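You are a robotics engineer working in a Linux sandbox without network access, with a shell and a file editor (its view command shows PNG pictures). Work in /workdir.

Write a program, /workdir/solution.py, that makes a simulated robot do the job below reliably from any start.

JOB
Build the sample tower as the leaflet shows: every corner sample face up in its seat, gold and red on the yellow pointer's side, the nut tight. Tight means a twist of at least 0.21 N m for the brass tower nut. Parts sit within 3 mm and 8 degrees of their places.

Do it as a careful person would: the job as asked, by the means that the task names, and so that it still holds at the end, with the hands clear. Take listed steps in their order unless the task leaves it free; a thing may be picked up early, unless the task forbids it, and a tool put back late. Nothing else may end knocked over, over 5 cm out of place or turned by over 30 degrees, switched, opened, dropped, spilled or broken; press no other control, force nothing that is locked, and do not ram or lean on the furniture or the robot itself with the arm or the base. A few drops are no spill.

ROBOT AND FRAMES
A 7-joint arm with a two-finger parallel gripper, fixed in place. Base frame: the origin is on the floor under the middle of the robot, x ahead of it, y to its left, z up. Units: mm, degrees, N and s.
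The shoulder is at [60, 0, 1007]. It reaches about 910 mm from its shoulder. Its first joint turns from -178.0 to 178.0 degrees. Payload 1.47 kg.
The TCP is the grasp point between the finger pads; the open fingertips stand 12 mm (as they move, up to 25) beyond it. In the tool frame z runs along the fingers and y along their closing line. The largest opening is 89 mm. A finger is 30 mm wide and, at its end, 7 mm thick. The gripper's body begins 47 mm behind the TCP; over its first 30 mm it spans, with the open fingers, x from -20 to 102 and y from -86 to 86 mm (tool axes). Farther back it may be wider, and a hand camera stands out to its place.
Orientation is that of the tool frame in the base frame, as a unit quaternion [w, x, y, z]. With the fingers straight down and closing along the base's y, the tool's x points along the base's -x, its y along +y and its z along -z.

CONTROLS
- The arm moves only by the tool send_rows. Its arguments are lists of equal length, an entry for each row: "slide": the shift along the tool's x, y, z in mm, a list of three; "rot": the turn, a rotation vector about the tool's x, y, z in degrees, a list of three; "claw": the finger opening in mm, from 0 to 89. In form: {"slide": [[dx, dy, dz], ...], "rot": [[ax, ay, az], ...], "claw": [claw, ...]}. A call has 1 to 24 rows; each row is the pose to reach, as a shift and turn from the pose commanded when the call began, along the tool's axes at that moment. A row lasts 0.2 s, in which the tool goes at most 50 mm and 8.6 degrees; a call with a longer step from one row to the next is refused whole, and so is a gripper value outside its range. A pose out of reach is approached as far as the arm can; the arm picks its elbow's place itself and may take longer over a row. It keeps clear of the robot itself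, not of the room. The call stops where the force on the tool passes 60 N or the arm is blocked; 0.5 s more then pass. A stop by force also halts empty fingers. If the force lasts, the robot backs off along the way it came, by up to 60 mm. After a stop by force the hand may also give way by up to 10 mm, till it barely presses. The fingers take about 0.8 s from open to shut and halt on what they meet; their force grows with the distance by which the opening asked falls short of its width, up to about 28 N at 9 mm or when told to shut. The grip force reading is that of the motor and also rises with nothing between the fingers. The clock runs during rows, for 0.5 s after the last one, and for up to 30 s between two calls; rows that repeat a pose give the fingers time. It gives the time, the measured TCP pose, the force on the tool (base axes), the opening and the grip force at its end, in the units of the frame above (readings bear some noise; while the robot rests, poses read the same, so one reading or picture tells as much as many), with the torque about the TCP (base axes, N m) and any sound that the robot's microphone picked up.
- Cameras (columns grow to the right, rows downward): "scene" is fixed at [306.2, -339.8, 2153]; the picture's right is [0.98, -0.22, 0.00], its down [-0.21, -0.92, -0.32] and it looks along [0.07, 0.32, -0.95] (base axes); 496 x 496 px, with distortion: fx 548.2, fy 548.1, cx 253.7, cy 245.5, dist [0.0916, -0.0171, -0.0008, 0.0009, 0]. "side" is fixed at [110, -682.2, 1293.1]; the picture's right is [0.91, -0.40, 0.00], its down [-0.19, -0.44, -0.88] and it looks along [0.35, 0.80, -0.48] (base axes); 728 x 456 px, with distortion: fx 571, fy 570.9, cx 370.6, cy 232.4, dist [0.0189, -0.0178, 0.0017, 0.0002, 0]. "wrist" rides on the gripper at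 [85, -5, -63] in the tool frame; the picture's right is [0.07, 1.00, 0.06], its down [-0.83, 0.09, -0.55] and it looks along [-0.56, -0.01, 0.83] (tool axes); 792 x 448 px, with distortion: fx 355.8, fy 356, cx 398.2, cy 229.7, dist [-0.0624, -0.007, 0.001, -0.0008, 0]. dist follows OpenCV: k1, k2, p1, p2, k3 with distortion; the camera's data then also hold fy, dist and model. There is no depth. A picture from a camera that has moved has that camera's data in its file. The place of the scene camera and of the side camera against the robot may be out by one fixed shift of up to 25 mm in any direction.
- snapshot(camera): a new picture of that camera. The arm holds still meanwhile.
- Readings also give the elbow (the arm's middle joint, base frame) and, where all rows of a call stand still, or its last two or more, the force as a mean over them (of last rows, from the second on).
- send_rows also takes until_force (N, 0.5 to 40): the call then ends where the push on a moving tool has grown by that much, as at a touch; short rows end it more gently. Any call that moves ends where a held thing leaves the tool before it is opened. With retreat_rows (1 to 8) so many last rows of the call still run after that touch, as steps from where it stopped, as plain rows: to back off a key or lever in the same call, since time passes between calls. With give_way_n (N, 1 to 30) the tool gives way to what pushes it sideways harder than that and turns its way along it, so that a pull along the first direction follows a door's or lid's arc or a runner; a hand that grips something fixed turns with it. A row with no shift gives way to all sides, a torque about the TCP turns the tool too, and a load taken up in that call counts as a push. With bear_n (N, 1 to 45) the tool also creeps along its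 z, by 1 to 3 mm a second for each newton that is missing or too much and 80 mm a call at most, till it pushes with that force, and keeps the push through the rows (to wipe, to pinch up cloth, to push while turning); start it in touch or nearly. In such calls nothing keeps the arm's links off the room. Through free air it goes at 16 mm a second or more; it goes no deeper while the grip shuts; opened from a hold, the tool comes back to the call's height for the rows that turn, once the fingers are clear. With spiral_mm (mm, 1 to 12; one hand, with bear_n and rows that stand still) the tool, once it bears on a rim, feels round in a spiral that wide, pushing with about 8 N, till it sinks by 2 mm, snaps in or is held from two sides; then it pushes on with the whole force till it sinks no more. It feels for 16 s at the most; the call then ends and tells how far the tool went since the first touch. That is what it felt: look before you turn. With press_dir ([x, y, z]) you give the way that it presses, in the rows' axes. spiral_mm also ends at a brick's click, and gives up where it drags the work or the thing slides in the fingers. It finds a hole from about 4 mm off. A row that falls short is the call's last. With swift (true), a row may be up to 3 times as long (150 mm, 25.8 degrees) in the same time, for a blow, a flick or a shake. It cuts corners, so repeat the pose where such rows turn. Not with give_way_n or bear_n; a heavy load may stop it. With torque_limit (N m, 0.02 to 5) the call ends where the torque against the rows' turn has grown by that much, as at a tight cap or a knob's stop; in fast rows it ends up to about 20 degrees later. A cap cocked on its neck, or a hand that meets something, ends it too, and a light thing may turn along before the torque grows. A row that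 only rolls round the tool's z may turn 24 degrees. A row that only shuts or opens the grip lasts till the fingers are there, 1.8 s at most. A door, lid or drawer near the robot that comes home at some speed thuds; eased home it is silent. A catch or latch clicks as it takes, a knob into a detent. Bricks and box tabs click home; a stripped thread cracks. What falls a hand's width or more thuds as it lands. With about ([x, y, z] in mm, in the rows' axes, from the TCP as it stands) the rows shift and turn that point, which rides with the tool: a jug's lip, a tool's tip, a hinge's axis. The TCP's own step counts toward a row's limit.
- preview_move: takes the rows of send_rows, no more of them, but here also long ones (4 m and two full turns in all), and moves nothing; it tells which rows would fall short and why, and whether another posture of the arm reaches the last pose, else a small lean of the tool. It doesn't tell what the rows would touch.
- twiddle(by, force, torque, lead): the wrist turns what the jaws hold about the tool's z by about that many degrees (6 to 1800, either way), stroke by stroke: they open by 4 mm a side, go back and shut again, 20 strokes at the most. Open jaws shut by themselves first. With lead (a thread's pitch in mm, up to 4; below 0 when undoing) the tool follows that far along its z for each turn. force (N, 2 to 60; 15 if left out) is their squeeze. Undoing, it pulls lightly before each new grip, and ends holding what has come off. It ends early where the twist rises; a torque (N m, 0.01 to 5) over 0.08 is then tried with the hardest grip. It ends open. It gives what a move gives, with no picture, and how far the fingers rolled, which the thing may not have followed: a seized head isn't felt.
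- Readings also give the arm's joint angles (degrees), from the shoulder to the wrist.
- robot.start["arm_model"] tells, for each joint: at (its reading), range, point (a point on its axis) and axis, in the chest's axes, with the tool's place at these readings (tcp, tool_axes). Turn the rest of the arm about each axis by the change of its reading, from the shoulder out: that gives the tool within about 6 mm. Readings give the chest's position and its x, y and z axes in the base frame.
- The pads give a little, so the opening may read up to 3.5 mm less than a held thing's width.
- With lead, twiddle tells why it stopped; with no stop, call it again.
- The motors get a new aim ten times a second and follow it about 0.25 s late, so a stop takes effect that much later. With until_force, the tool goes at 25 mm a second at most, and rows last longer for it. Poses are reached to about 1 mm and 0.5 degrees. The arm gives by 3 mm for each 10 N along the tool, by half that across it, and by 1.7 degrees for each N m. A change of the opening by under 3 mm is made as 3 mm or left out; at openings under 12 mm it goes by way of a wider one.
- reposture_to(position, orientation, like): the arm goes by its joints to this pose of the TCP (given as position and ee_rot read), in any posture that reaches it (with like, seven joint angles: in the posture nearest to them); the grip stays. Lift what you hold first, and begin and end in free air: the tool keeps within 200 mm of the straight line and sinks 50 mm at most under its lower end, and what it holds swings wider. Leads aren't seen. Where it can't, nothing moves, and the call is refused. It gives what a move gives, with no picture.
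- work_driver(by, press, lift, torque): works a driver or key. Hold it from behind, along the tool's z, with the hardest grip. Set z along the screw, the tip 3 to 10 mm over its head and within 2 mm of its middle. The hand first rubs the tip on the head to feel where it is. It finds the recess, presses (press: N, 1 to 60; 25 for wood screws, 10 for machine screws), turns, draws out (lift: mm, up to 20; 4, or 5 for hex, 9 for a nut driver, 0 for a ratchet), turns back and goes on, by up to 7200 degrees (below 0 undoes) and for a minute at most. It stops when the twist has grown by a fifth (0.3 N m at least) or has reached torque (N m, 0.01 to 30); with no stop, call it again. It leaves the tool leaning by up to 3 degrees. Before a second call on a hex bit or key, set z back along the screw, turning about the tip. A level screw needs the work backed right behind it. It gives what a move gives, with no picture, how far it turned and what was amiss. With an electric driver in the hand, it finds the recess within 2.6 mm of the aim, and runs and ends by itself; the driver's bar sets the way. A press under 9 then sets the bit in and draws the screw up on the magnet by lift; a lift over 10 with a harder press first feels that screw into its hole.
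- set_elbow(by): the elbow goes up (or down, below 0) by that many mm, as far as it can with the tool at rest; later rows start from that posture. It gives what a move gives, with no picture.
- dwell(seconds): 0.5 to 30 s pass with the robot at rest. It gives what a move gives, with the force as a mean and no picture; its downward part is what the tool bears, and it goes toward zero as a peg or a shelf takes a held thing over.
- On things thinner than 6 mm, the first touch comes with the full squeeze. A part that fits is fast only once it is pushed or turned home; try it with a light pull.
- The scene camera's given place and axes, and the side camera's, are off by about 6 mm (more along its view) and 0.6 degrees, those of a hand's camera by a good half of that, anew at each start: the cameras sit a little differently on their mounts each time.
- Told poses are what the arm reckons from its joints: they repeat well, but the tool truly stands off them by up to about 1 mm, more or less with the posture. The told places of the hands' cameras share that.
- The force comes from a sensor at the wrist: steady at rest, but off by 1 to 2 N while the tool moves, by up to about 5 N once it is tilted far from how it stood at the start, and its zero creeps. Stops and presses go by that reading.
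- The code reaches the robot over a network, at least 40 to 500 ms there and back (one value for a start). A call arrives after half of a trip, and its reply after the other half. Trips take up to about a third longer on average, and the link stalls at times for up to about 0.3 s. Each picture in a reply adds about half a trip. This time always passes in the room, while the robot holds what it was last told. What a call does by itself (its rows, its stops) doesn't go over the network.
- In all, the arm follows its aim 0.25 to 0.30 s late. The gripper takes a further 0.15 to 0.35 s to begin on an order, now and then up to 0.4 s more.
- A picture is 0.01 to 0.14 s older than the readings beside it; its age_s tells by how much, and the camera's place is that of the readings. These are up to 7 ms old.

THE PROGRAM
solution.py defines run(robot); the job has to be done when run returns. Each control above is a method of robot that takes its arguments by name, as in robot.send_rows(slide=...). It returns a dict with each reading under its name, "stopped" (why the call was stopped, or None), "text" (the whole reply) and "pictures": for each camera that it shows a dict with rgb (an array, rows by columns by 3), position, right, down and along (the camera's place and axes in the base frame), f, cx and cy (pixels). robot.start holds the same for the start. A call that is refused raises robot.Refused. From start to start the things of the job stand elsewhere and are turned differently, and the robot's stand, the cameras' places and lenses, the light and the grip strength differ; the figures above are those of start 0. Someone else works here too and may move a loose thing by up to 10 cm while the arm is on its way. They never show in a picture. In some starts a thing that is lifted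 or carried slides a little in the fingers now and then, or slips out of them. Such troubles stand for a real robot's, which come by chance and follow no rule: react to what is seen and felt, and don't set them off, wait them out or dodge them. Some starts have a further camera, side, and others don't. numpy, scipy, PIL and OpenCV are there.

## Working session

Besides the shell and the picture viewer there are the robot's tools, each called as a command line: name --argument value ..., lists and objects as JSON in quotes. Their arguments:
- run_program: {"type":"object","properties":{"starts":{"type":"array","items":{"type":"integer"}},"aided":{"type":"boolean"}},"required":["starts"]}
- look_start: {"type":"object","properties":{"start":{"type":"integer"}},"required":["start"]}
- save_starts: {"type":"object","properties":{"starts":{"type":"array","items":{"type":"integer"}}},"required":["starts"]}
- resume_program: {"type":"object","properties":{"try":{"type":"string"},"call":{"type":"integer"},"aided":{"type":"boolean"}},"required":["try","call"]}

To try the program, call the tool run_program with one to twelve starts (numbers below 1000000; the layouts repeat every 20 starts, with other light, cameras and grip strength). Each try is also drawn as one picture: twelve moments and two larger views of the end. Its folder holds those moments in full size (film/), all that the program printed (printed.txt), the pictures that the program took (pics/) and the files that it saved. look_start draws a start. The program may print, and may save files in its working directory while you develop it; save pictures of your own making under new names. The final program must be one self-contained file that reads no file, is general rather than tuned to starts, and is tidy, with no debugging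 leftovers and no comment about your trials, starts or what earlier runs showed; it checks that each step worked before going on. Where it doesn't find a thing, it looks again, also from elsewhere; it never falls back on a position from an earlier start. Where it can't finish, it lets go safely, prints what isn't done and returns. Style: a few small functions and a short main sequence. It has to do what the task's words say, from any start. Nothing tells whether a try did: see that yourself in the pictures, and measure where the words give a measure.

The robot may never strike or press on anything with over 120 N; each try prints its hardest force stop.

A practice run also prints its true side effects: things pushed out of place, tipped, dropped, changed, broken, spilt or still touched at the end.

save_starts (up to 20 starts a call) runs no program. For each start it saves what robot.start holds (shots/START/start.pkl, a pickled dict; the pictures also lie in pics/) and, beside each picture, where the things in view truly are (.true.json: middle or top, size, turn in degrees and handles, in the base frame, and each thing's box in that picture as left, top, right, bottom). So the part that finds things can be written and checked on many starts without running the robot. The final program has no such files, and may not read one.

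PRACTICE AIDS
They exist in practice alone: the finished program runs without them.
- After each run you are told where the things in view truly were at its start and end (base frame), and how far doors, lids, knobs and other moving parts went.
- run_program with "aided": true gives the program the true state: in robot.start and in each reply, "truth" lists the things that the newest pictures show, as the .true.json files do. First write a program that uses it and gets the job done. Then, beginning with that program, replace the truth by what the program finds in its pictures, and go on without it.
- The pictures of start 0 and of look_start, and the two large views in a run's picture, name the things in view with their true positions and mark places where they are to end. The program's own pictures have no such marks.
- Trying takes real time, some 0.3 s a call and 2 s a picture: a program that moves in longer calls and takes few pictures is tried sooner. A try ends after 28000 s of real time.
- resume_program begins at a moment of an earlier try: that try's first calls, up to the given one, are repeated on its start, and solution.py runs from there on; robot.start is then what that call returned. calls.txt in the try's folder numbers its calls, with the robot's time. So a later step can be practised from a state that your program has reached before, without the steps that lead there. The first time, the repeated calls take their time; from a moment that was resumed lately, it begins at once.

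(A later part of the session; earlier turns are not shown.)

run_program --starts '[1101,1104,1105,1108,1110,1112,1113,1115,1117,1118,1102,1103]'

```text
start 1101: the program ran to its end; ended at 2209 s after 977 calls; force stops 0; side effects: none; picture: runs/055_start1101/film.png
truly, at the start (base frame, mm): tower foot middle [418.0, 158.0, 838.0], turned -63.0 degrees; black sleeve middle [198.0, 588.0, 759.0], turned -118.0 degrees; large tier middle [434.0, 528.0, 759.0], turned 85.0 degrees; large gold corner sample middle [388.0, -37.0, 757.0], turned 152.0 degrees; large red corner sample middle [581.0, 34.0, 757.0], turned 1.0 degrees; large blue corner sample middle [487.0, 17.0, 757.0], turned -56.0 degrees; large white corner sample middle [303.0, -8.0, 757.0], turned 146.0 degrees; black sleeve middle [208.0, 524.0, 759.0], turned 36.0 degrees; medium tier middle [267.0, 357.0, 759.0], turned 98.0 degrees; medium gold corner sample middle [357.0, -131.0, 756.0], turned -39.0 degrees; medium red corner sample middle [557.0, -78.0, 756.0], turned 8.0 degrees; medium blue corner sample middle [501.0, -139.0, 756.0], turned -51.0 degrees; medium white corner sample middle [427.0, -123.0, 756.0], turned -39.0 degrees; black sleeve middle [205.0, 466.0, 759.0], turned 122.0 degrees; small tier middle [434.0, 353.0, 759.0], turned 155.0 degrees; small gold corner sample middle [451.0, -202.0, 756.0], turned -71.0 degrees
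truly, at the end (base frame, mm): tower foot middle [550.0, 158.0, 838.0], turned -64.0 degrees; black sleeve middle [464.0, 382.0, 765.0], turned 140.0 degrees; large tier middle [563.0, 164.0, 793.0], turned 25.0 degrees; large gold corner sample middle [502.0, 186.0, 796.0], turned -65.0 degrees; large red corner sample middle [541.0, 104.0, 796.0], turned 25.0 degrees; large blue corner sample middle [624.0, 142.0, 796.0], turned 116.0 degrees; large white corner sample middle [584.0, 225.0, 796.0], turned -154.0 degrees; black sleeve middle [564.0, 164.0, 769.0], turned -13.0 degrees; medium tier middle [563.0, 165.0, 840.0], turned 25.0 degrees; medium gold corner sample middle [514.0, 183.0, 843.0], turned -65.0 degrees; medium red corner sample middle [545.0, 115.0, 843.0], turned 25.0 degrees; medium blue corner sample middle [611.0, 146.0, 843.0], turned 116.0 degrees; medium white corner sample middle [581.0, 213.0, 843.0], turned -155.0 degrees; black sleeve middle [564.0, 165.0, 817.0], turned -57.0 degrees; small tier middle [434.0, 353.0, 759.0], turned 154.0 degrees; small gold corner sample middle [451.0, -202.0, 756.0], turned -71.0 degrees
! 147.00 sleeve : the arm did not get where it should (stopped in row 13: the held thing [393. 351. 973.] 0.00 @72
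! 234.60 sleeve : the arm did not get where it should (stopped in row 12: the held thing [ 367.  315. 1012.] 0.00 @108
! not there large white sample [656.1 443.7 755.5] @174
! tower aside [130.   0.   0.] 9.00 10 @295
! regrasp sleeve 90.00 90.00 [210.  474.  760.8] [ 0.  0. 38.] @315
! 746.50 sleeve : the arm did not get where it should (stopped in row 9: the held thing  [233. 466. 818.] 0.00 @322
! not there sleeve [124.2 428.2 762.8] @523
! overview for sleeve @523
Stopped: the arm did not get where it should (None)
Not done: sleeve, small tier, small white sample, small blue sample, small red sample, small gold sample, header, nut, tightening 
wall 1507 cpu 185

start 1104: the program ran to its end; ended at 1371 s after 645 calls; force stops 0; side effects: none; picture: runs/055_start1104/film.png
truly, at the start (base frame, mm): tower foot middle [563.0, 198.0, 841.0], turned -75.0 degrees; black sleeve middle [322.0, 646.0, 760.0], turned -178.0 degrees; large tier middle [498.0, 596.0, 768.0], turned -108.0 degrees; large gold corner sample middle [545.0, 19.0, 767.0], turned -57.0 degrees; large red corner sample middle [739.0, 38.0, 766.0], turned 10.0 degrees; large blue corner sample middle [445.0, 1.0, 767.0], turned 133.0 degrees; large white corner sample middle [634.0, 14.0, 767.0], turned -51.0 degrees; black sleeve middle [350.0, 532.0, 768.0], turned -65.0 degrees; medium tier middle [387.0, 328.0, 768.0], turned -26.0 degrees; medium gold corner sample middle [688.0, -108.0, 766.0], turned 161.0 degrees; medium red corner sample middle [455.0, -95.0, 766.0], turned -158.0 degrees; medium blue corner sample middle [547.0, -99.0, 766.0], turned -54.0 degrees; medium white corner sample middle [615.0, -71.0, 766.0], turned -7.0 degrees; black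 sleeve middle [500.0, 413.0, 768.0], turned 122.0 degrees; small tier middle [590.0, 395.0, 768.0], turned -160.0 degrees; small gold corner sample middle [478.0, -177.0, 766.0], turned -39.0 degrees
truly, at the end (base frame, mm): tower foot middle [566.0, 204.0, 841.0], turned -80.0 degrees; black sleeve middle [580.0, 206.0, 865.0], turned 31.0 degrees; large tier middle [579.0, 206.0, 798.0], turned -171.0 degrees; large gold corner sample middle [531.0, 242.0, 801.0], turned -81.0 degrees; large red corner sample middle [544.0, 157.0, 801.0], turned 9.0 degrees; large blue corner sample middle [627.0, 171.0, 801.0], turned 99.0 degrees; large white corner sample middle [615.0, 254.0, 801.0], turned -171.0 degrees; black sleeve middle [580.0, 206.0, 821.0], turned -118.0 degrees; medium tier middle [579.0, 206.0, 843.0], turned -81.0 degrees; medium gold corner sample middle [541.0, 235.0, 845.0], turned -82.0 degrees; medium red corner sample middle [550.0, 167.0, 845.0], turned 9.0 degrees; medium blue corner sample middle [618.0, 178.0, 845.0], turned 99.0 degrees; medium white corner sample middle [608.0, 245.0, 845.0], turned -171.0 degrees; black sleeve middle [578.0, 206.0, 776.0], turned 56.0 degrees; small tier middle [579.0, 206.0, 887.0], turned -171.0 degrees; small gold corner sample middle [549.0, 228.0, 889.0], turned -82.0 degrees
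! second look large gold sample @216
! regrasp sleeve 90.00 90.00 [354.9 402.  769.5] [ 0.  0. 38.] @391
! regrasp small tier 0.00 0.00 [414.  354.  757.6] [ 0.  0. 38.] @431
The tower is built and the nut is tight.
wall 1321 cpu 80

start 1105: the program ran to its end; ended at 1418 s after 595 calls; force stops 0; side effects: none; picture: runs/055_start1105/film.png
truly, at the start (base frame, mm): tower foot middle [582.0, 289.0, 838.0], turned -64.0 degrees; black sleeve middle [325.0, 696.0, 755.0], turned -38.0 degrees; large tier middle [583.0, 658.0, 763.0], turned 101.0 degrees; large gold corner sample middle [515.0, 98.0, 761.0], turned -37.0 degrees; large red corner sample middle [714.0, 102.0, 757.0], turned -73.0 degrees; large blue corner sample middle [556.0, 80.0, 761.0], turned 142.0 degrees; large white corner sample middle [435.0, 61.0, 761.0], turned -147.0 degrees; black sleeve middle [331.0, 610.0, 763.0], turned -135.0 degrees; medium tier middle [435.0, 443.0, 763.0], turned -65.0 degrees; medium gold corner sample middle [446.0, -62.0, 760.0], turned 131.0 degrees; medium red corner sample middle [605.0, 1.0, 760.0], turned -27.0 degrees; medium blue corner sample middle [520.0, -35.0, 760.0], turned 132.0 degrees; medium white corner sample middle [688.0, -14.0, 760.0], turned -63.0 degrees; black sleeve middle [380.0, 540.0, 763.0], turned 152.0 degrees; small tier middle [656.0, 492.0, 763.0], turned 16.0 degrees; small gold corner sample middle [542.0, -137.0, 760.0], turned -162.0 degrees
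truly, at the end (base frame, mm): tower foot middle [582.0, 292.0, 838.0], turned -65.0 degrees; black sleeve middle [595.0, 298.0, 862.0], turned -74.0 degrees; large tier middle [595.0, 298.0, 794.0], turned 24.0 degrees; large gold corner sample middle [538.0, 321.0, 797.0], turned -65.0 degrees; large red corner sample middle [573.0, 240.0, 797.0], turned 24.0 degrees; large blue corner sample middle [652.0, 276.0, 797.0], turned 114.0 degrees; large white corner sample middle [616.0, 355.0, 797.0], turned -156.0 degrees; black sleeve middle [595.0, 298.0, 817.0], turned -175.0 degrees; medium tier middle [595.0, 298.0, 840.0], turned -67.0 degrees; medium gold corner sample middle [549.0, 317.0, 842.0], turned -67.0 degrees; medium red corner sample middle [577.0, 252.0, 842.0], turned 23.0 degrees; medium blue corner sample middle [640.0, 279.0, 842.0], turned 114.0 degrees; medium white corner sample middle [614.0, 344.0, 842.0], turned -157.0 degrees; black sleeve middle [595.0, 298.0, 772.0], turned 71.0 degrees; small tier middle [595.0, 298.0, 885.0], turned -66.0 degrees; small gold corner sample middle [560.0, 311.0, 887.0], turned -66.0 degrees
! regrasp large tier 0.00 0.00 [582.1 618.1 751.9] [ 0.  0. 38.] @84
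The tower is built and the nut is tight.
wall 1277 cpu 66

start 1108: the program ran to its end; ended at 1339 s after 596 calls; force stops 0; side effects: none; picture: runs/055_start1108/film.png
truly, at the start (base frame, mm): tower foot middle [588.0, 164.0, 833.0], turned -119.0 degrees; black sleeve middle [491.0, 570.0, 755.0], turned 87.0 degrees; large tier middle [691.0, 507.0, 755.0], turned 89.0 degrees; large gold corner sample middle [425.0, -7.0, 753.0], turned 126.0 degrees; large red corner sample middle [736.0, -19.0, 750.0], turned 11.0 degrees; large blue corner sample middle [616.0, -32.0, 753.0], turned 163.0 degrees; large white corner sample middle [538.0, -33.0, 753.0], turned -37.0 degrees; black sleeve middle [511.0, 449.0, 755.0], turned -64.0 degrees; medium tier middle [521.0, 353.0, 755.0], turned 0.0 degrees; medium gold corner sample middle [645.0, -206.0, 752.0], turned -138.0 degrees; medium red corner sample middle [487.0, -128.0, 752.0], turned 128.0 degrees; medium blue corner sample middle [582.0, -134.0, 752.0], turned -12.0 degrees; medium white corner sample middle [421.0, -131.0, 752.0], turned 96.0 degrees; black sleeve middle [510.0, 518.0, 755.0], turned -5.0 degrees; small tier middle [713.0, 341.0, 755.0], turned 95.0 degrees; small gold corner sample middle [382.0, -246.0, 752.0], turned 72.0 degrees
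truly, at the end (base frame, mm): tower foot middle [588.0, 164.0, 833.0], turned -119.0 degrees; black sleeve middle [600.0, 157.0, 859.0], turned 40.0 degrees; large tier middle [600.0, 157.0, 788.0], turned 61.0 degrees; large gold corner sample middle [583.0, 218.0, 791.0], turned -120.0 degrees; large red corner sample middle [538.0, 140.0, 791.0], turned -29.0 degrees; large blue corner sample middle [617.0, 96.0, 791.0], turned 60.0 degrees; large white corner sample middle [662.0, 174.0, 791.0], turned 152.0 degrees; black sleeve middle [600.0, 157.0, 811.0], turned -94.0 degrees; medium tier middle [600.0, 158.0, 835.0], turned -28.0 degrees; medium gold corner sample middle [586.0, 207.0, 837.0], turned -119.0 degrees; medium red corner sample middle [550.0, 143.0, 837.0], turned -28.0 degrees; medium blue corner sample middle [616.0, 108.0, 838.0], turned 62.0 degrees; medium white corner sample middle [649.0, 172.0, 838.0], turned 152.0 degrees; black sleeve middle [600.0, 158.0, 764.0], turned -50.0 degrees; small tier middle [600.0, 158.0, 882.0], turned 60.0 degrees; small gold corner sample middle [589.0, 196.0, 884.0], turned -119.0 degrees
! 634.60 medium red sample : the medium red sample is no longer where it was [ 503. -116.  812.] 71.50 @313
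! not there medium red sample [ 487.7 -127.9  752.8] @327
The tower is built and the nut is tight.
wall 1290 cpu 69

start 1110: the program ran to its end; ended at 1254 s after 592 calls; force stops 0; side effects: none; picture: runs/055_start1110/film.png
truly, at the start (base frame, mm): tower foot middle [519.0, 73.0, 843.0], turned -114.0 degrees; black sleeve middle [448.0, 493.0, 766.0], turned -131.0 degrees; large tier middle [665.0, 379.0, 766.0], turned 85.0 degrees; large gold corner sample middle [437.0, -100.0, 763.0], turned -46.0 degrees; large red corner sample middle [350.0, -68.0, 763.0], turned 60.0 degrees; large blue corner sample middle [507.0, -114.0, 763.0], turned -39.0 degrees; large white corner sample middle [587.0, -112.0, 763.0], turned -35.0 degrees; black sleeve middle [457.0, 431.0, 766.0], turned -19.0 degrees; medium tier middle [436.0, 282.0, 766.0], turned 159.0 degrees; medium gold corner sample middle [566.0, -228.0, 762.0], turned 159.0 degrees; medium red corner sample middle [326.0, -172.0, 762.0], turned 147.0 degrees; medium blue corner sample middle [397.0, -219.0, 762.0], turned 104.0 degrees; medium white corner sample middle [486.0, -213.0, 762.0], turned 100.0 degrees; black sleeve middle [454.0, 380.0, 766.0], turned -100.0 degrees; small tier middle [588.0, 227.0, 766.0], turned 3.0 degrees; small gold corner sample middle [318.0, -319.0, 762.0], turned -2.0 degrees
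truly, at the end (base frame, mm): tower foot middle [519.0, 73.0, 843.0], turned -114.0 degrees; black sleeve middle [532.0, 68.0, 821.0], turned -172.0 degrees; large tier middle [533.0, 67.0, 798.0], turned 65.0 degrees; large gold corner sample middle [512.0, 128.0, 801.0], turned -115.0 degrees; large red corner sample middle [473.0, 46.0, 801.0], turned -25.0 degrees; large blue corner sample middle [554.0, 7.0, 801.0], turned 65.0 degrees; large white corner sample middle [593.0, 89.0, 801.0], turned 155.0 degrees; black sleeve middle [533.0, 67.0, 868.0], turned -59.0 degrees; medium tier middle [533.0, 67.0, 845.0], turned 155.0 degrees; medium gold corner sample middle [516.0, 115.0, 847.0], turned -115.0 degrees; medium red corner sample middle [485.0, 50.0, 847.0], turned -26.0 degrees; medium blue corner sample middle [551.0, 19.0, 847.0], turned 65.0 degrees; medium white corner sample middle [581.0, 84.0, 847.0], turned 154.0 degrees; black sleeve middle [533.0, 68.0, 774.0], turned -109.0 degrees; small tier middle [533.0, 67.0, 892.0], turned -24.0 degrees; small gold corner sample middle [519.0, 105.0, 894.0], turned -114.0 degrees
The tower is built and the nut is tight.
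wall 1254 cpu 84

start 1112: the program ran to its end; ended at 1402 s after 571 calls; force stops 0; side effects: none; picture: runs/055_start1112/film.png
truly, at the start (base frame, mm): tower foot middle [530.0, 19.0, 840.0], turned -74.0 degrees; black sleeve middle [382.0, 452.0, 761.0], turned 5.0 degrees; large tier middle [614.0, 373.0, 761.0], turned 75.0 degrees; large gold corner sample middle [453.0, -148.0, 759.0], turned 98.0 degrees; large red corner sample middle [556.0, -167.0, 759.0], turned -10.0 degrees; large blue corner sample middle [333.0, -117.0, 759.0], turned 104.0 degrees; large white corner sample middle [401.0, -130.0, 759.0], turned 109.0 degrees; black sleeve middle [402.0, 427.0, 761.0], turned 112.0 degrees; medium tier middle [412.0, 235.0, 761.0], turned 89.0 degrees; medium gold corner sample middle [466.0, -256.0, 758.0], turned -52.0 degrees; medium red corner sample middle [324.0, -186.0, 758.0], turned 61.0 degrees; medium blue corner sample middle [387.0, -252.0, 758.0], turned -66.0 degrees; medium white corner sample middle [525.0, -304.0, 758.0], turned -37.0 degrees; black sleeve middle [371.0, 388.0, 761.0], turned -105.0 degrees; small tier middle [603.0, 198.0, 761.0], turned 67.0 degrees; small gold corner sample middle [493.0, -384.0, 758.0], turned -67.0 degrees
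truly, at the end (base frame, mm): tower foot middle [529.0, 19.0, 840.0], turned -74.0 degrees; black sleeve middle [542.0, 23.0, 770.0], turned -24.0 degrees; large tier middle [543.0, 22.0, 794.0], turned 106.0 degrees; large gold corner sample middle [486.0, 54.0, 797.0], turned -74.0 degrees; large red corner sample middle [512.0, -34.0, 797.0], turned 16.0 degrees; large blue corner sample middle [599.0, -9.0, 797.0], turned 106.0 degrees; large white corner sample middle [574.0, 78.0, 797.0], turned -164.0 degrees; black sleeve middle [543.0, 22.0, 865.0], turned 67.0 degrees; medium tier middle [543.0, 23.0, 842.0], turned 15.0 degrees; medium gold corner sample middle [498.0, 48.0, 844.0], turned -75.0 degrees; medium red corner sample middle [518.0, -22.0, 844.0], turned 15.0 degrees; medium blue corner sample middle [588.0, -3.0, 844.0], turned 106.0 degrees; medium white corner sample middle [569.0, 67.0, 844.0], turned -165.0 degrees; black sleeve middle [543.0, 23.0, 818.0], turned -148.0 degrees; small tier middle [543.0, 23.0, 889.0], turned 15.0 degrees; small gold corner sample middle [508.0, 43.0, 891.0], turned -75.0 degrees
The tower is built and the nut is tight.
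wall 1351 cpu 81

start 1113: the program ran to its end; ended at 3058 s after 1263 calls; force stops 0; side effects: none; picture: runs/055_start1113/film.png
truly, at the start (base frame, mm): tower foot middle [465.0, 246.0, 828.0], turned -75.0 degrees; black sleeve middle [182.0, 603.0, 752.0], turned 145.0 degrees; large tier middle [455.0, 606.0, 752.0], turned 113.0 degrees; large gold corner sample middle [498.0, 107.0, 749.0], turned -52.0 degrees; large red corner sample middle [651.0, 108.0, 749.0], turned -179.0 degrees; large blue corner sample middle [576.0, 107.0, 749.0], turned -20.0 degrees; large white corner sample middle [405.0, 70.0, 749.0], turned 111.0 degrees; black sleeve middle [200.0, 553.0, 752.0], turned -4.0 degrees; medium tier middle [316.0, 393.0, 752.0], turned -151.0 degrees; medium gold corner sample middle [433.0, -72.0, 749.0], turned -90.0 degrees; medium red corner sample middle [664.0, -6.0, 749.0], turned -73.0 degrees; medium blue corner sample middle [512.0, -12.0, 749.0], turned -36.0 degrees; medium white corner sample middle [593.0, -47.0, 749.0], turned -75.0 degrees; black sleeve middle [231.0, 515.0, 752.0], turned -161.0 degrees; small tier middle [481.0, 428.0, 752.0], turned -90.0 degrees; small gold corner sample middle [381.0, -135.0, 748.0], turned -50.0 degrees
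truly, at the end (base frame, mm): tower foot middle [465.0, 246.0, 828.0], turned -75.0 degrees; black sleeve middle [453.0, 436.0, 758.0], turned 101.0 degrees; large tier middle [479.0, 250.0, 783.0], turned 105.0 degrees; large gold corner sample middle [424.0, 282.0, 786.0], turned -75.0 degrees; large red corner sample middle [448.0, 196.0, 786.0], turned 15.0 degrees; large blue corner sample middle [534.0, 220.0, 786.0], turned 105.0 degrees; large white corner sample middle [510.0, 306.0, 786.0], turned -165.0 degrees; black sleeve middle [478.0, 250.0, 807.0], turned -38.0 degrees; medium tier middle [478.0, 250.0, 830.0], turned -165.0 degrees; medium gold corner sample middle [434.0, 275.0, 832.0], turned -74.0 degrees; medium red corner sample middle [454.0, 206.0, 832.0], turned 15.0 degrees; medium blue corner sample middle [522.0, 225.0, 832.0], turned 106.0 degrees; medium white corner sample middle [504.0, 295.0, 832.0], turned -165.0 degrees; black sleeve middle [479.0, 251.0, 760.0], turned 173.0 degrees; small tier middle [481.0, 428.0, 752.0], turned -90.0 degrees; small gold corner sample middle [381.0, -135.0, 748.0], turned -50.0 degrees
! 385.40 large red sample : the large red sample was not lifted [650. 132. 803.] 58.80 @166
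! 617.10 sleeve : the sleeve does not go down the rod [471. 255. 827.] 23.50 @260
! 1004.20 sleeve : the arm did not get where it should (stopped in row 11: the held thing [389. 429. 914.] 0.00 @443
! not there sleeve [515.6 328.9 752.7] @462
! not there sleeve [245.2 245.5 756.5] @466
! overview for sleeve @466
! not there sleeve [208.  331.5 752.2] @491
! overview for sleeve @520
Stopped: the sleeve could not be put in its place
Not done: sleeve, small tier, small white sample, small blue sample, small red sample, small gold sample, header, nut, tightening 
wall 2327 cpu 499

start 1115: the program ran to its end; ended at 1395 s after 652 calls; force stops 0; side effects: none; picture: runs/055_start1115/film.png
truly, at the start (base frame, mm): tower foot middle [577.0, 267.0, 842.0], turned -92.0 degrees; black sleeve middle [280.0, 639.0, 766.0], turned 142.0 degrees; large tier middle [507.0, 645.0, 766.0], turned -163.0 degrees; large gold corner sample middle [532.0, 76.0, 763.0], turned -30.0 degrees; large red corner sample middle [711.0, 110.0, 762.0], turned -130.0 degrees; large blue corner sample middle [595.0, 97.0, 763.0], turned -15.0 degrees; large white corner sample middle [466.0, 59.0, 763.0], turned -30.0 degrees; black sleeve middle [289.0, 559.0, 766.0], turned 176.0 degrees; medium tier middle [387.0, 430.0, 766.0], turned -70.0 degrees; medium gold corner sample middle [697.0, -26.0, 763.0], turned -75.0 degrees; medium red corner sample middle [563.0, -34.0, 763.0], turned -30.0 degrees; medium blue corner sample middle [620.0, 3.0, 763.0], turned -5.0 degrees; medium white corner sample middle [496.0, -47.0, 763.0], turned -9.0 degrees; black sleeve middle [293.0, 495.0, 766.0], turned -160.0 degrees; small tier middle [581.0, 463.0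, 766.0], turned 121.0 degrees; small gold corner sample middle [487.0, -181.0, 762.0], turned 84.0 degrees
truly, at the end (base frame, mm): tower foot middle [577.0, 267.0, 842.0], turned -92.0 degrees; black sleeve middle [592.0, 267.0, 775.0], turned 71.0 degrees; large tier middle [591.0, 266.0, 798.0], turned 177.0 degrees; large gold corner sample middle [550.0, 313.0, 801.0], turned -92.0 degrees; large red corner sample middle [546.0, 225.0, 801.0], turned -2.0 degrees; large blue corner sample middle [633.0, 221.0, 801.0], turned 88.0 degrees; large white corner sample middle [638.0, 308.0, 801.0], turned 177.0 degrees; black sleeve middle [591.0, 266.0, 867.0], turned 127.0 degrees; medium tier middle [591.0, 267.0, 844.0], turned -93.0 degrees; medium gold corner sample middle [557.0, 303.0, 846.0], turned -93.0 degrees; medium red corner sample middle [555.0, 233.0, 846.0], turned -2.0 degrees; medium blue corner sample middle [625.0, 230.0, 846.0], turned 87.0 degrees; medium white corner sample middle [628.0, 301.0, 846.0], turned 177.0 degrees; black sleeve middle [591.0, 266.0, 821.0], turned 167.0 degrees; small tier middle [591.0, 267.0, 890.0], turned 86.0 degrees; small gold corner sample middle [565.0, 296.0, 892.0], turned -93.0 degrees
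! regrasp small tier 0.00 0.00 [390.  402.  754.6] [ 0.  0. 38.] @395
! 881.80 small white sample : the arm did not get where it should (stopped in row 17: the held thing [625.  73. 901.] 0.00 @445
! 938.10 small white sample : the small white sample was not lifted [619.  80. 823.] 30.70 @473
The tower is built and the nut is tight.
wall 1312 cpu 79

start 1117: the program ran to its end; ended at 1336 s after 615 calls; force stops 1, the hardest at 60 N; side effects: none; picture: runs/055_start1117/film.png
truly, at the start (base frame, mm): tower foot middle [578.0, 98.0, 844.0], turned -108.0 degrees; black sleeve middle [481.0, 572.0, 757.0], turned 63.0 degrees; large tier middle [689.0, 466.0, 766.0], turned 1.0 degrees; large gold corner sample middle [517.0, -87.0, 763.0], turned -59.0 degrees; large red corner sample middle [638.0, -111.0, 763.0], turned 119.0 degrees; large blue corner sample middle [432.0, -39.0, 763.0], turned 63.0 degrees; large white corner sample middle [598.0, -97.0, 763.0], turned -63.0 degrees; black sleeve middle [493.0, 464.0, 766.0], turned 35.0 degrees; medium tier middle [509.0, 295.0, 766.0], turned 83.0 degrees; medium gold corner sample middle [481.0, -222.0, 762.0], turned -61.0 degrees; medium red corner sample middle [633.0, -245.0, 762.0], turned -136.0 degrees; medium blue corner sample middle [554.0, -216.0, 762.0], turned -108.0 degrees; medium white corner sample middle [402.0, -178.0, 762.0], turned -35.0 degrees; black sleeve middle [474.0, 396.0, 766.0], turned -132.0 degrees; small tier middle [733.0, 248.0, 766.0], turned -63.0 degrees; small gold corner sample middle [606.0, -322.0, 762.0], turned 122.0 degrees
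truly, at the end (base frame, mm): tower foot middle [577.0, 99.0, 844.0], turned -107.0 degrees; black sleeve middle [591.0, 95.0, 869.0], turned 19.0 degrees; large tier middle [591.0, 94.0, 798.0], turned -19.0 degrees; large gold corner sample middle [562.0, 152.0, 801.0], turned -109.0 degrees; large red corner sample middle [534.0, 65.0, 801.0], turned -19.0 degrees; large blue corner sample middle [619.0, 37.0, 801.0], turned 71.0 degrees; large white corner sample middle [649.0, 122.0, 801.0], turned 162.0 degrees; black sleeve middle [591.0, 94.0, 775.0], turned -18.0 degrees; medium tier middle [591.0, 94.0, 846.0], turned 72.0 degrees; medium gold corner sample middle [567.0, 140.0, 848.0], turned -109.0 degrees; medium red corner sample middle [545.0, 70.0, 848.0], turned -17.0 degrees; medium blue corner sample middle [614.0, 49.0, 848.0], turned 73.0 degrees; medium white corner sample middle [637.0, 118.0, 848.0], turned 162.0 degrees; black sleeve middle [592.0, 94.0, 822.0], turned -165.0 degrees; small tier middle [591.0, 94.0, 893.0], turned -105.0 degrees; small gold corner sample middle [571.0, 129.0, 895.0], turned -107.0 degrees
! second look large gold sample @211
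The tower is built and the nut is tight.
wall 1288 cpu 67

start 1118: the program ran to its end; ended at 1519 s after 654 calls; force stops 0; side effects: none; picture: runs/055_start1118/film.png
truly, at the start (base frame, mm): tower foot middle [448.0, 163.0, 837.0], turned 72.0 degrees; black sleeve middle [178.0, 507.0, 762.0], turned -143.0 degrees; large tier middle [412.0, 551.0, 762.0], turned 77.0 degrees; large gold corner sample middle [403.0, -9.0, 759.0], turned -43.0 degrees; large red corner sample middle [566.0, -76.0, 759.0], turned 82.0 degrees; large blue corner sample middle [298.0, -68.0, 759.0], turned 150.0 degrees; large white corner sample middle [479.0, -34.0, 759.0], turned -88.0 degrees; black sleeve middle [295.0, 441.0, 762.0], turned -143.0 degrees; medium tier middle [267.0, 322.0, 762.0], turned 100.0 degrees; medium gold corner sample middle [576.0, -192.0, 758.0], turned -102.0 degrees; medium red corner sample middle [485.0, -115.0, 758.0], turned 118.0 degrees; medium blue corner sample middle [401.0, -143.0, 758.0], turned 131.0 degrees; medium white corner sample middle [352.0, -149.0, 758.0], turned -37.0 degrees; black sleeve middle [247.0, 415.0, 762.0], turned -66.0 degrees; small tier middle [466.0, 352.0, 762.0], turned 12.0 degrees; small gold corner sample middle [413.0, -279.0, 758.0], turned 131.0 degrees
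truly, at the end (base frame, mm): tower foot middle [447.0, 163.0, 837.0], turned 72.0 degrees; black sleeve middle [434.0, 167.0, 770.0], turned 172.0 degrees; large tier middle [434.0, 167.0, 793.0], turned -17.0 degrees; large gold corner sample middle [463.0, 112.0, 795.0], turned 73.0 degrees; large red corner sample middle [488.0, 197.0, 795.0], turned 163.0 degrees; large blue corner sample middle [404.0, 222.0, 795.0], turned -107.0 degrees; large white corner sample middle [379.0, 137.0, 795.0], turned -17.0 degrees; black sleeve middle [434.0, 167.0, 861.0], turned -178.0 degrees; medium tier middle [434.0, 167.0, 838.0], turned 71.0 degrees; medium gold corner sample middle [456.0, 122.0, 841.0], turned 71.0 degrees; medium red corner sample middle [478.0, 188.0, 841.0], turned 162.0 degrees; medium blue corner sample middle [412.0, 212.0, 841.0], turned -109.0 degrees; medium white corner sample middle [388.0, 146.0, 841.0], turned -19.0 degrees; black sleeve middle [433.0, 167.0, 815.0], turned -98.0 degrees; small tier middle [433.0, 167.0, 884.0], turned -18.0 degrees; small gold corner sample middle [451.0, 133.0, 886.0], turned 72.0 degrees
! 676.50 medium red sample : the medium red sample is no longer where it was [ 493. -132.  817.] 69.60 @319
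! not there medium red sample [ 484.1 -115.8  757. ] @332
! regrasp medium gold sample 7.22 0.00 [ 534.  -150.2  749.9] [ 0.  0. 38.] @365
! 1245.30 nut : the nut is no longer where it was [361. 373. 815.] 43.70 @605
The tower is built and the nut is tight.
wall 1404 cpu 95

start 1102: the program ran to its end; ended at 1475 s after 667 calls; force stops 0; side effects: none; picture: runs/055_start1102/film.png
truly, at the start (base frame, mm): tower foot middle [545.0, 250.0, 847.0], turned -178.0 degrees; black sleeve middle [477.0, 682.0, 769.0], turned 6.0 degrees; large tier middle [655.0, 591.0, 769.0], turned 86.0 degrees; large gold corner sample middle [618.0, 32.0, 765.0], turned -47.0 degrees; large red corner sample middle [540.0, 49.0, 765.0], turned -29.0 degrees; large blue corner sample middle [445.0, 4.0, 765.0], turned 123.0 degrees; large white corner sample middle [686.0, 23.0, 765.0], turned -97.0 degrees; black sleeve middle [577.0, 486.0, 769.0], turned -50.0 degrees; medium tier middle [476.0, 428.0, 769.0], turned 89.0 degrees; medium gold corner sample middle [617.0, -66.0, 765.0], turned -77.0 degrees; medium red corner sample middle [456.0, -95.0, 765.0], turned 146.0 degrees; medium blue corner sample middle [676.0, -113.0, 765.0], turned 159.0 degrees; medium white corner sample middle [525.0, -109.0, 765.0], turned 121.0 degrees; black sleeve middle [474.0, 524.0, 769.0], turned 28.0 degrees; small tier middle [683.0, 428.0, 769.0], turned -176.0 degrees; small gold corner sample middle [463.0, -212.0, 764.0], turned 149.0 degrees
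truly, at the end (base frame, mm): tower foot middle [545.0, 250.0, 847.0], turned -177.0 degrees; black sleeve middle [546.0, 235.0, 873.0], turned -18.0 degrees; large tier middle [546.0, 235.0, 801.0], turned 3.0 degrees; large gold corner sample middle [589.0, 283.0, 804.0], turned -177.0 degrees; large red corner sample middle [497.0, 279.0, 804.0], turned -87.0 degrees; large blue corner sample middle [503.0, 187.0, 804.0], turned 3.0 degrees; large white corner sample middle [594.0, 192.0, 804.0], turned 92.0 degrees; black sleeve middle [546.0, 235.0, 825.0], turned -63.0 degrees; medium tier middle [546.0, 235.0, 849.0], turned 7.0 degrees; medium gold corner sample middle [579.0, 276.0, 852.0], turned -174.0 degrees; medium red corner sample middle [504.0, 267.0, 852.0], turned -83.0 degrees; medium blue corner sample middle [513.0, 193.0, 852.0], turned 7.0 degrees; medium white corner sample middle [587.0, 203.0, 852.0], turned 97.0 degrees; black sleeve middle [546.0, 234.0, 777.0], turned 30.0 degrees; small tier middle [546.0, 235.0, 897.0], turned 95.0 degrees; small gold corner sample middle [572.0, 266.0, 899.0], turned -175.0 degrees
! regrasp large tier 0.00 0.00 [581.9 594.  757.4] [ 0.  0. 38.] @79
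! 429.20 large gold sample : the large gold sample is no longer where it was [601.  15. 818.] 80.70 @210
! not there large gold sample [618.7  32.  766.2] @224
! second look medium gold sample @405
! regrasp small white sample 15.86 0.00 [ 557.9 -102.   757.4] [ 0.  0. 38.] @472
The tower is built and the nut is tight.
wall 1370 cpu 81

start 1103: the program ran to its end; ended at 1422 s after 591 calls; force stops 0; side effects: none; picture: runs/055_start1103/film.png
truly, at the start (base frame, mm): tower foot middle [522.0, 68.0, 838.0], turned 65.0 degrees; black sleeve middle [529.0, 496.0, 765.0], turned 94.0 degrees; large tier middle [707.0, 397.0, 765.0], turned -43.0 degrees; large gold corner sample middle [456.0, -112.0, 762.0], turned -54.0 degrees; large red corner sample middle [640.0, -169.0, 760.0], turned 28.0 degrees; large blue corner sample middle [527.0, -123.0, 762.0], turned -53.0 degrees; large white corner sample middle [348.0, -85.0, 762.0], turned 109.0 degrees; black sleeve middle [467.0, 431.0, 765.0], turned 177.0 degrees; medium tier middle [470.0, 270.0, 765.0], turned 169.0 degrees; medium gold corner sample middle [341.0, -229.0, 762.0], turned -40.0 degrees; medium red corner sample middle [470.0, -266.0, 762.0], turned 129.0 degrees; medium blue corner sample middle [428.0, -236.0, 762.0], turned -55.0 degrees; medium white corner sample middle [553.0, -306.0, 762.0], turned -131.0 degrees; black sleeve middle [434.0, 391.0, 765.0], turned -81.0 degrees; small tier middle [609.0, 252.0, 765.0], turned 78.0 degrees; small gold corner sample middle [260.0, -331.0, 758.0], turned 79.0 degrees
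truly, at the end (base frame, mm): tower foot middle [522.0, 68.0, 838.0], turned 65.0 degrees; black sleeve middle [510.0, 73.0, 773.0], turned 57.0 degrees; large tier middle [510.0, 74.0, 795.0], turned -24.0 degrees; large gold corner sample middle [532.0, 17.0, 798.0], turned 65.0 degrees; large red corner sample middle [568.0, 96.0, 798.0], turned 156.0 degrees; large blue corner sample middle [489.0, 131.0, 798.0], turned -114.0 degrees; large white corner sample middle [453.0, 52.0, 798.0], turned -24.0 degrees; black sleeve middle [510.0, 73.0, 818.0], turned 137.0 degrees; medium tier middle [510.0, 74.0, 840.0], turned 156.0 degrees; medium gold corner sample middle [528.0, 28.0, 842.0], turned 66.0 degrees; medium red corner sample middle [556.0, 92.0, 842.0], turned 156.0 degrees; medium blue corner sample middle [492.0, 119.0, 842.0], turned -114.0 degrees; medium white corner sample middle [464.0, 56.0, 842.0], turned -24.0 degrees; black sleeve middle [511.0, 73.0, 863.0], turned -121.0 degrees; small tier middle [510.0, 74.0, 885.0], turned -25.0 degrees; small gold corner sample middle [524.0, 38.0, 887.0], turned 66.0 degrees
! not there large white sample [ 769.4 -500.3  760. ] @103
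The tower is built and the nut is tight.
wall 1343 cpu 84
```

```bash
cd /workdir
grep -m1 -B3 -A1 "passed its limit" runs/055_start1117/texts.txt | sed 's/joint angles.*chest axes: [^a-z]*//' | cut -c1-400; echo; grep -B16 -A3 "does not go down" runs/055_start1113/trace.txt | cut -c1-150 | head -24; grep -h unload runs/055*/trace.txt | head -30; grep -c spiral runs/055*/trace.txt | tr '\n' ' '
```

```text
93 send_rows {'claw': 1, 'until_force': 5} | t: 182.9 position: [589.1, 87.1, 982.0] ee_rot: [0.242, -0.561, 0.772, 0.174] ft_force: [-0.2, 0.3, -1.0] torque: [-0.04, -0.04, -0.02] gripper_width: 25.5 grasp_force: 27.7 
94 send_rows {'claw': 5, 'until_force': 6} | t: 184.6 position: [589.4, 87.4, 966.9] ee_rot: [0.245, -0.562, 0.771, 0.175] ft_force: [-0.8, -0.2, -1.4] torque: [-0.07, -0.02, -0.04] gripper_width: 25.5 grasp_force: 28.1 stopped in row 1: the force on the tool changed by as much as was asked; the commanded pose now lies on the row's line, as far along as the tool got
95 send_rows {'claw': 4, 'until_force': 6} | t: 191.5 position: [589.8, 87.2, 823.5] ee_rot: [0.242, -0.561, 0.772, 0.174] ft_force: [-0.7, 0.4, 0.2] torque: [-0.01, -0.04, -0.02] gripper_width: 25.5 grasp_force: 28.5 stopped in row 4: the force on the tool changed by as much as was asked; the commanded pose now lies on the row's line, as far along as the tool got
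97 send_rows {'claw': 3} | t: 193.9 position: [588.9, 87.7, 823.4] ee_rot: [0.24, -0.56, 0.773, 0.177] ft_force: [-0.3, 0.3, 0.1] mean force: [-0.97, 0.18, 0.88] torque: [-0.04, -0.04, -0.04] gripper_width: 26.2 grasp_force: 0.1 stops so far: 1, the hardest at 60 N stopped in row 3: the force on the tool passed its limit at 60 N (the readings are from after the stop); the commanded pose is now the
98 send_rows {'claw': 4} | t: 195.3 position: [590.0, 86.7, 823.6] ee_rot: [0.245, -0.561, 0.772, 0.172] ft_force: [-0.1, 0.7, 0.2] mean force: [-0.09, 0.63, 0.23] torque: [-0.1, -0.03, -0.03] gripper_width: 35.3 grasp_force: 0.0 stops so far: 1, the hardest at 60 N

sleeve at [182.7 602.3 739.9] tilt 0.00 0.92 @243
  plan 0.17 25.23 inf @243
  pre [-0.4  0.2  0.2  0.  -0.   0. ] 0.95 room 14.85 #89 @246
  down None [ 0.   0.3 -0.1 -0.3  0.1  0.2] [ 87.  38.  -0. 102. -55.  41. -66.] @247
  route [  0   0   0   0   0   0   0   0 165 165 165 165 165 165] 15.00 5 @249
  inhand [ 0.  -0.3  0.7  0.  -0.  -0. ] 0.83 25.20 #90 @251
  rod [-1.1  1.   0.2] 0.70 #91 @251
  lower False [ 0.3  0.2 -0.2  0.   0.2  0.2] [ 0.5  0.7 -0.3] @252
  lower True [  1.    0.5 118.4   0.    0.1   0.3] [ 0.6  0.3 -0.3] @253
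  lower True [ 1.5 -0.3 48.7 -0.1 -0.3 -0.3] [ 4.1  0.  -1.6] @254
  lower True [ 1.1  0.2 43.2  0.1 -0.4 -0.2] [ 4.2 -0.3 -0.7] @255
  lower True [ 1.1  0.  38.8  0.2 -0.3 -0.2] [ 3.8 -0.2 -0.9] @256
  lower True [ 0.8  0.3 35.4  0.2 -0.2 -0.1] [ 3.7 -0.1 -0.3] @257
  lower True [ 0.8  0.4 33.2  0.3 -0.3 -0.1] [ 3.2 -0.3  0.1] @258
  lower True [ 0.7  0.5 32.2  0.4 -0.2 -0.1] [ 4.   0.  -0.9] @259
! spiral None [ -2.    1.9 -32.5] [-10.8  -8.8  11.2] @260
Trouble with the sleeve: the sleeve does not go down the rod
! 617.10 sleeve : the sleeve does not go down the rod [471. 255. 827.] 23.50 @260
  route [   0    0    0    0    0 -165 -165 -165 -165 -165 -165 -165 -165] 170.47 5 @261
  lower True [ 0.5 -0.1 -0.3 -0.1 -0.3  0. ] [-0.3  0.5  0.5] @264
  tower [-0.6 -0.5  0.7  0.   0.  -0.4] 0.82 0.76 #93 @275
  unload [0.9 0.4 2.5] [ 1.  -0.6  0.7 -0.2 -0.2  0.2] [-0.1 -0.4  1. ] @352
  unload [-0.5 -0.4  1.6] [ 0.8 -1.1  1.6 -0.   0.  -0.1] [0.  0.3 0.5] @430
  unload [0.4 0.5 1. ] [-1.1  0.7  1.  -0.2  0.  -0.2] [ 0.2 -0.2 -0.5] @140
  unload [0.4 0.3 1.6] [ 0.2  0.6 -0.4  0.   0.3  0.2] [-1.4 -0.3  0.7] @265
  unload [0.3 0.2 2. ] [-0.2  0.5  0.   0.1  0.  -0. ] [ 0.8 -2.7  2.2] @290
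  unload [-0.4  0.1  1. ] [-0.4 -0.2  0.4 -0.4  0.1 -0.3] [ 1.   0.2 -0.6] @397
  unload [0.8 0.  3.5] [ 1.1 -0.3  1.9 -0.1 -0.3 -0.1] [ 1.1  0.8 -0.7] @617
  unload [0.3 0.2 1.2] [ 0.5  0.8  1.1  0.1  0.  -0.2] [-0.5 -0.8  0. ] @187
  unload [-0.1  0.7  1.8] [-0.4  0.7 -0.2  0.4 -0.1  0.2] [-1.7  2.2  0.9] @236
  unload [ 0.6 -0.1  2. ] [ 0.4  0.1  0.5 -0.  -0.2 -0.1] [-0.5  1.1  1.4] @241
  unload [-0.2  0.4  2.5] [ 0.1  0.5  0.5  0.1 -0.2  0. ] [ 0.2 -0.1  0.9] @269
  unload [0.2 0.1 2.3] [-0.1 -0.1  0.3  0.1  0.3  0. ] [-0.9  1.   1.6] @419
  unload [0.5 0.5 2.5] [ 0.5  0.2  0.6 -0.2  0.3 -0. ] [ 0.  -0.1  1. ] @458
  unload [0.1 0.1 2.6] [ 0.2 -0.3  1.  -0.4  0.  -0.1] [-0.5  0.8  0.4] @71
  unload [-0.6  0.   2.4] [-0.5 -0.6  0.4  0.1  0.2 -0. ] [2.  0.8 0.2] @114
  unload [0.3 0.5 2.6] [ 0.1  0.7  0.6  0.2 -0.2 -0.1] [ 0.3 -0.9  1.4] @243
  unload [0.  0.3 2.2] [ 0.   0.3  0.3  0.2  0.1 -0.2] [-2.6 -1.  -0.1] @268
  unload [0.6 0.3 1.2] [0.4 0.1 0.3 0.4 0.3 0.4] [ 0.4 -0.2  0.1] @297
  unload [-0.2 -1.   1. ] [ 0.5 -0.8  1.2 -0.1  0.  -0. ] [ 0.3  0.1 -0.1] @321
  unload [0.3 0.4 1.7] [ 0.   0.6 -0.3  0.1 -0.1  0.3] [0.1 0.  1.5] @397
  unload [-0.2 -0.1  2.2] [-0.  -0.3  0.2 -0.2 -0.1  0.4] [-0.6  0.5  0.5] @422
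  unload [ 0.8 -0.2  2.7] [ 0.7  0.5  0.7  0.  -0.2  0.1] [0.8 0.3 0.4] @61
  unload [0.2 1.4 2.5] [-0.7  1.5  0.6  0.2  0.3 -0.1] [-0.5 -2.1  0.9] @242
  unload [ 0.1 -0.2  1.1] [ 0.  -0.2  0.1  0.1 -0.3 -0.2] [ 0.1 -0.1  0.4] @127
  unload [-0.2 -0.2  1.6] [ 0.  -0.3 -0.3 -0.1 -0.   0.2] [ 0.7 -1.   1.5] @227
  unload [-0.1  0.2  1. ] [0.1 0.2 0.3 0.1 0.1 0. ] [-0.2  0.2  0. ] @198
  unload [0.7 0.8 1.7] [-0.4  1.   1.2  0.1 -0.2  0.3] [ 0.1 -0.1  1.5] @453
  unload [0.2 0.2 1. ] [ 0.   0.4  1.1  0.3 -0.2 -0.4] [ 0.7  1.  -0.1] @122
  unload [-0.4  0.4  1.1] [-0.4  0.6  0.9 -0.1 -0.3 -0.1] [0.  0.6 0.2] @345
  unload [ 0.6 -0.3  1.1] [ 0.1  0.3 -0.1 -0.   0.3 -0.2] [-1.1  1.5  0.3] @75
runs/055_start1101/trace.txt:0 runs/055_start1102/trace.txt:2 runs/055_start1103/trace.txt:1 runs/055_start1104/trace.txt:0 runs/055_start1105/trace.txt:0 runs/055_start1108/trace.txt:0 runs/055_start1110/trace.txt:2 runs/055_start1112/trace.txt:0 runs/055_start1113/trace.txt:3 runs/055_start1115/trace.txt:0 runs/055_start1117/trace.txt:0 runs/055_start1118/trace.txt:0 
```

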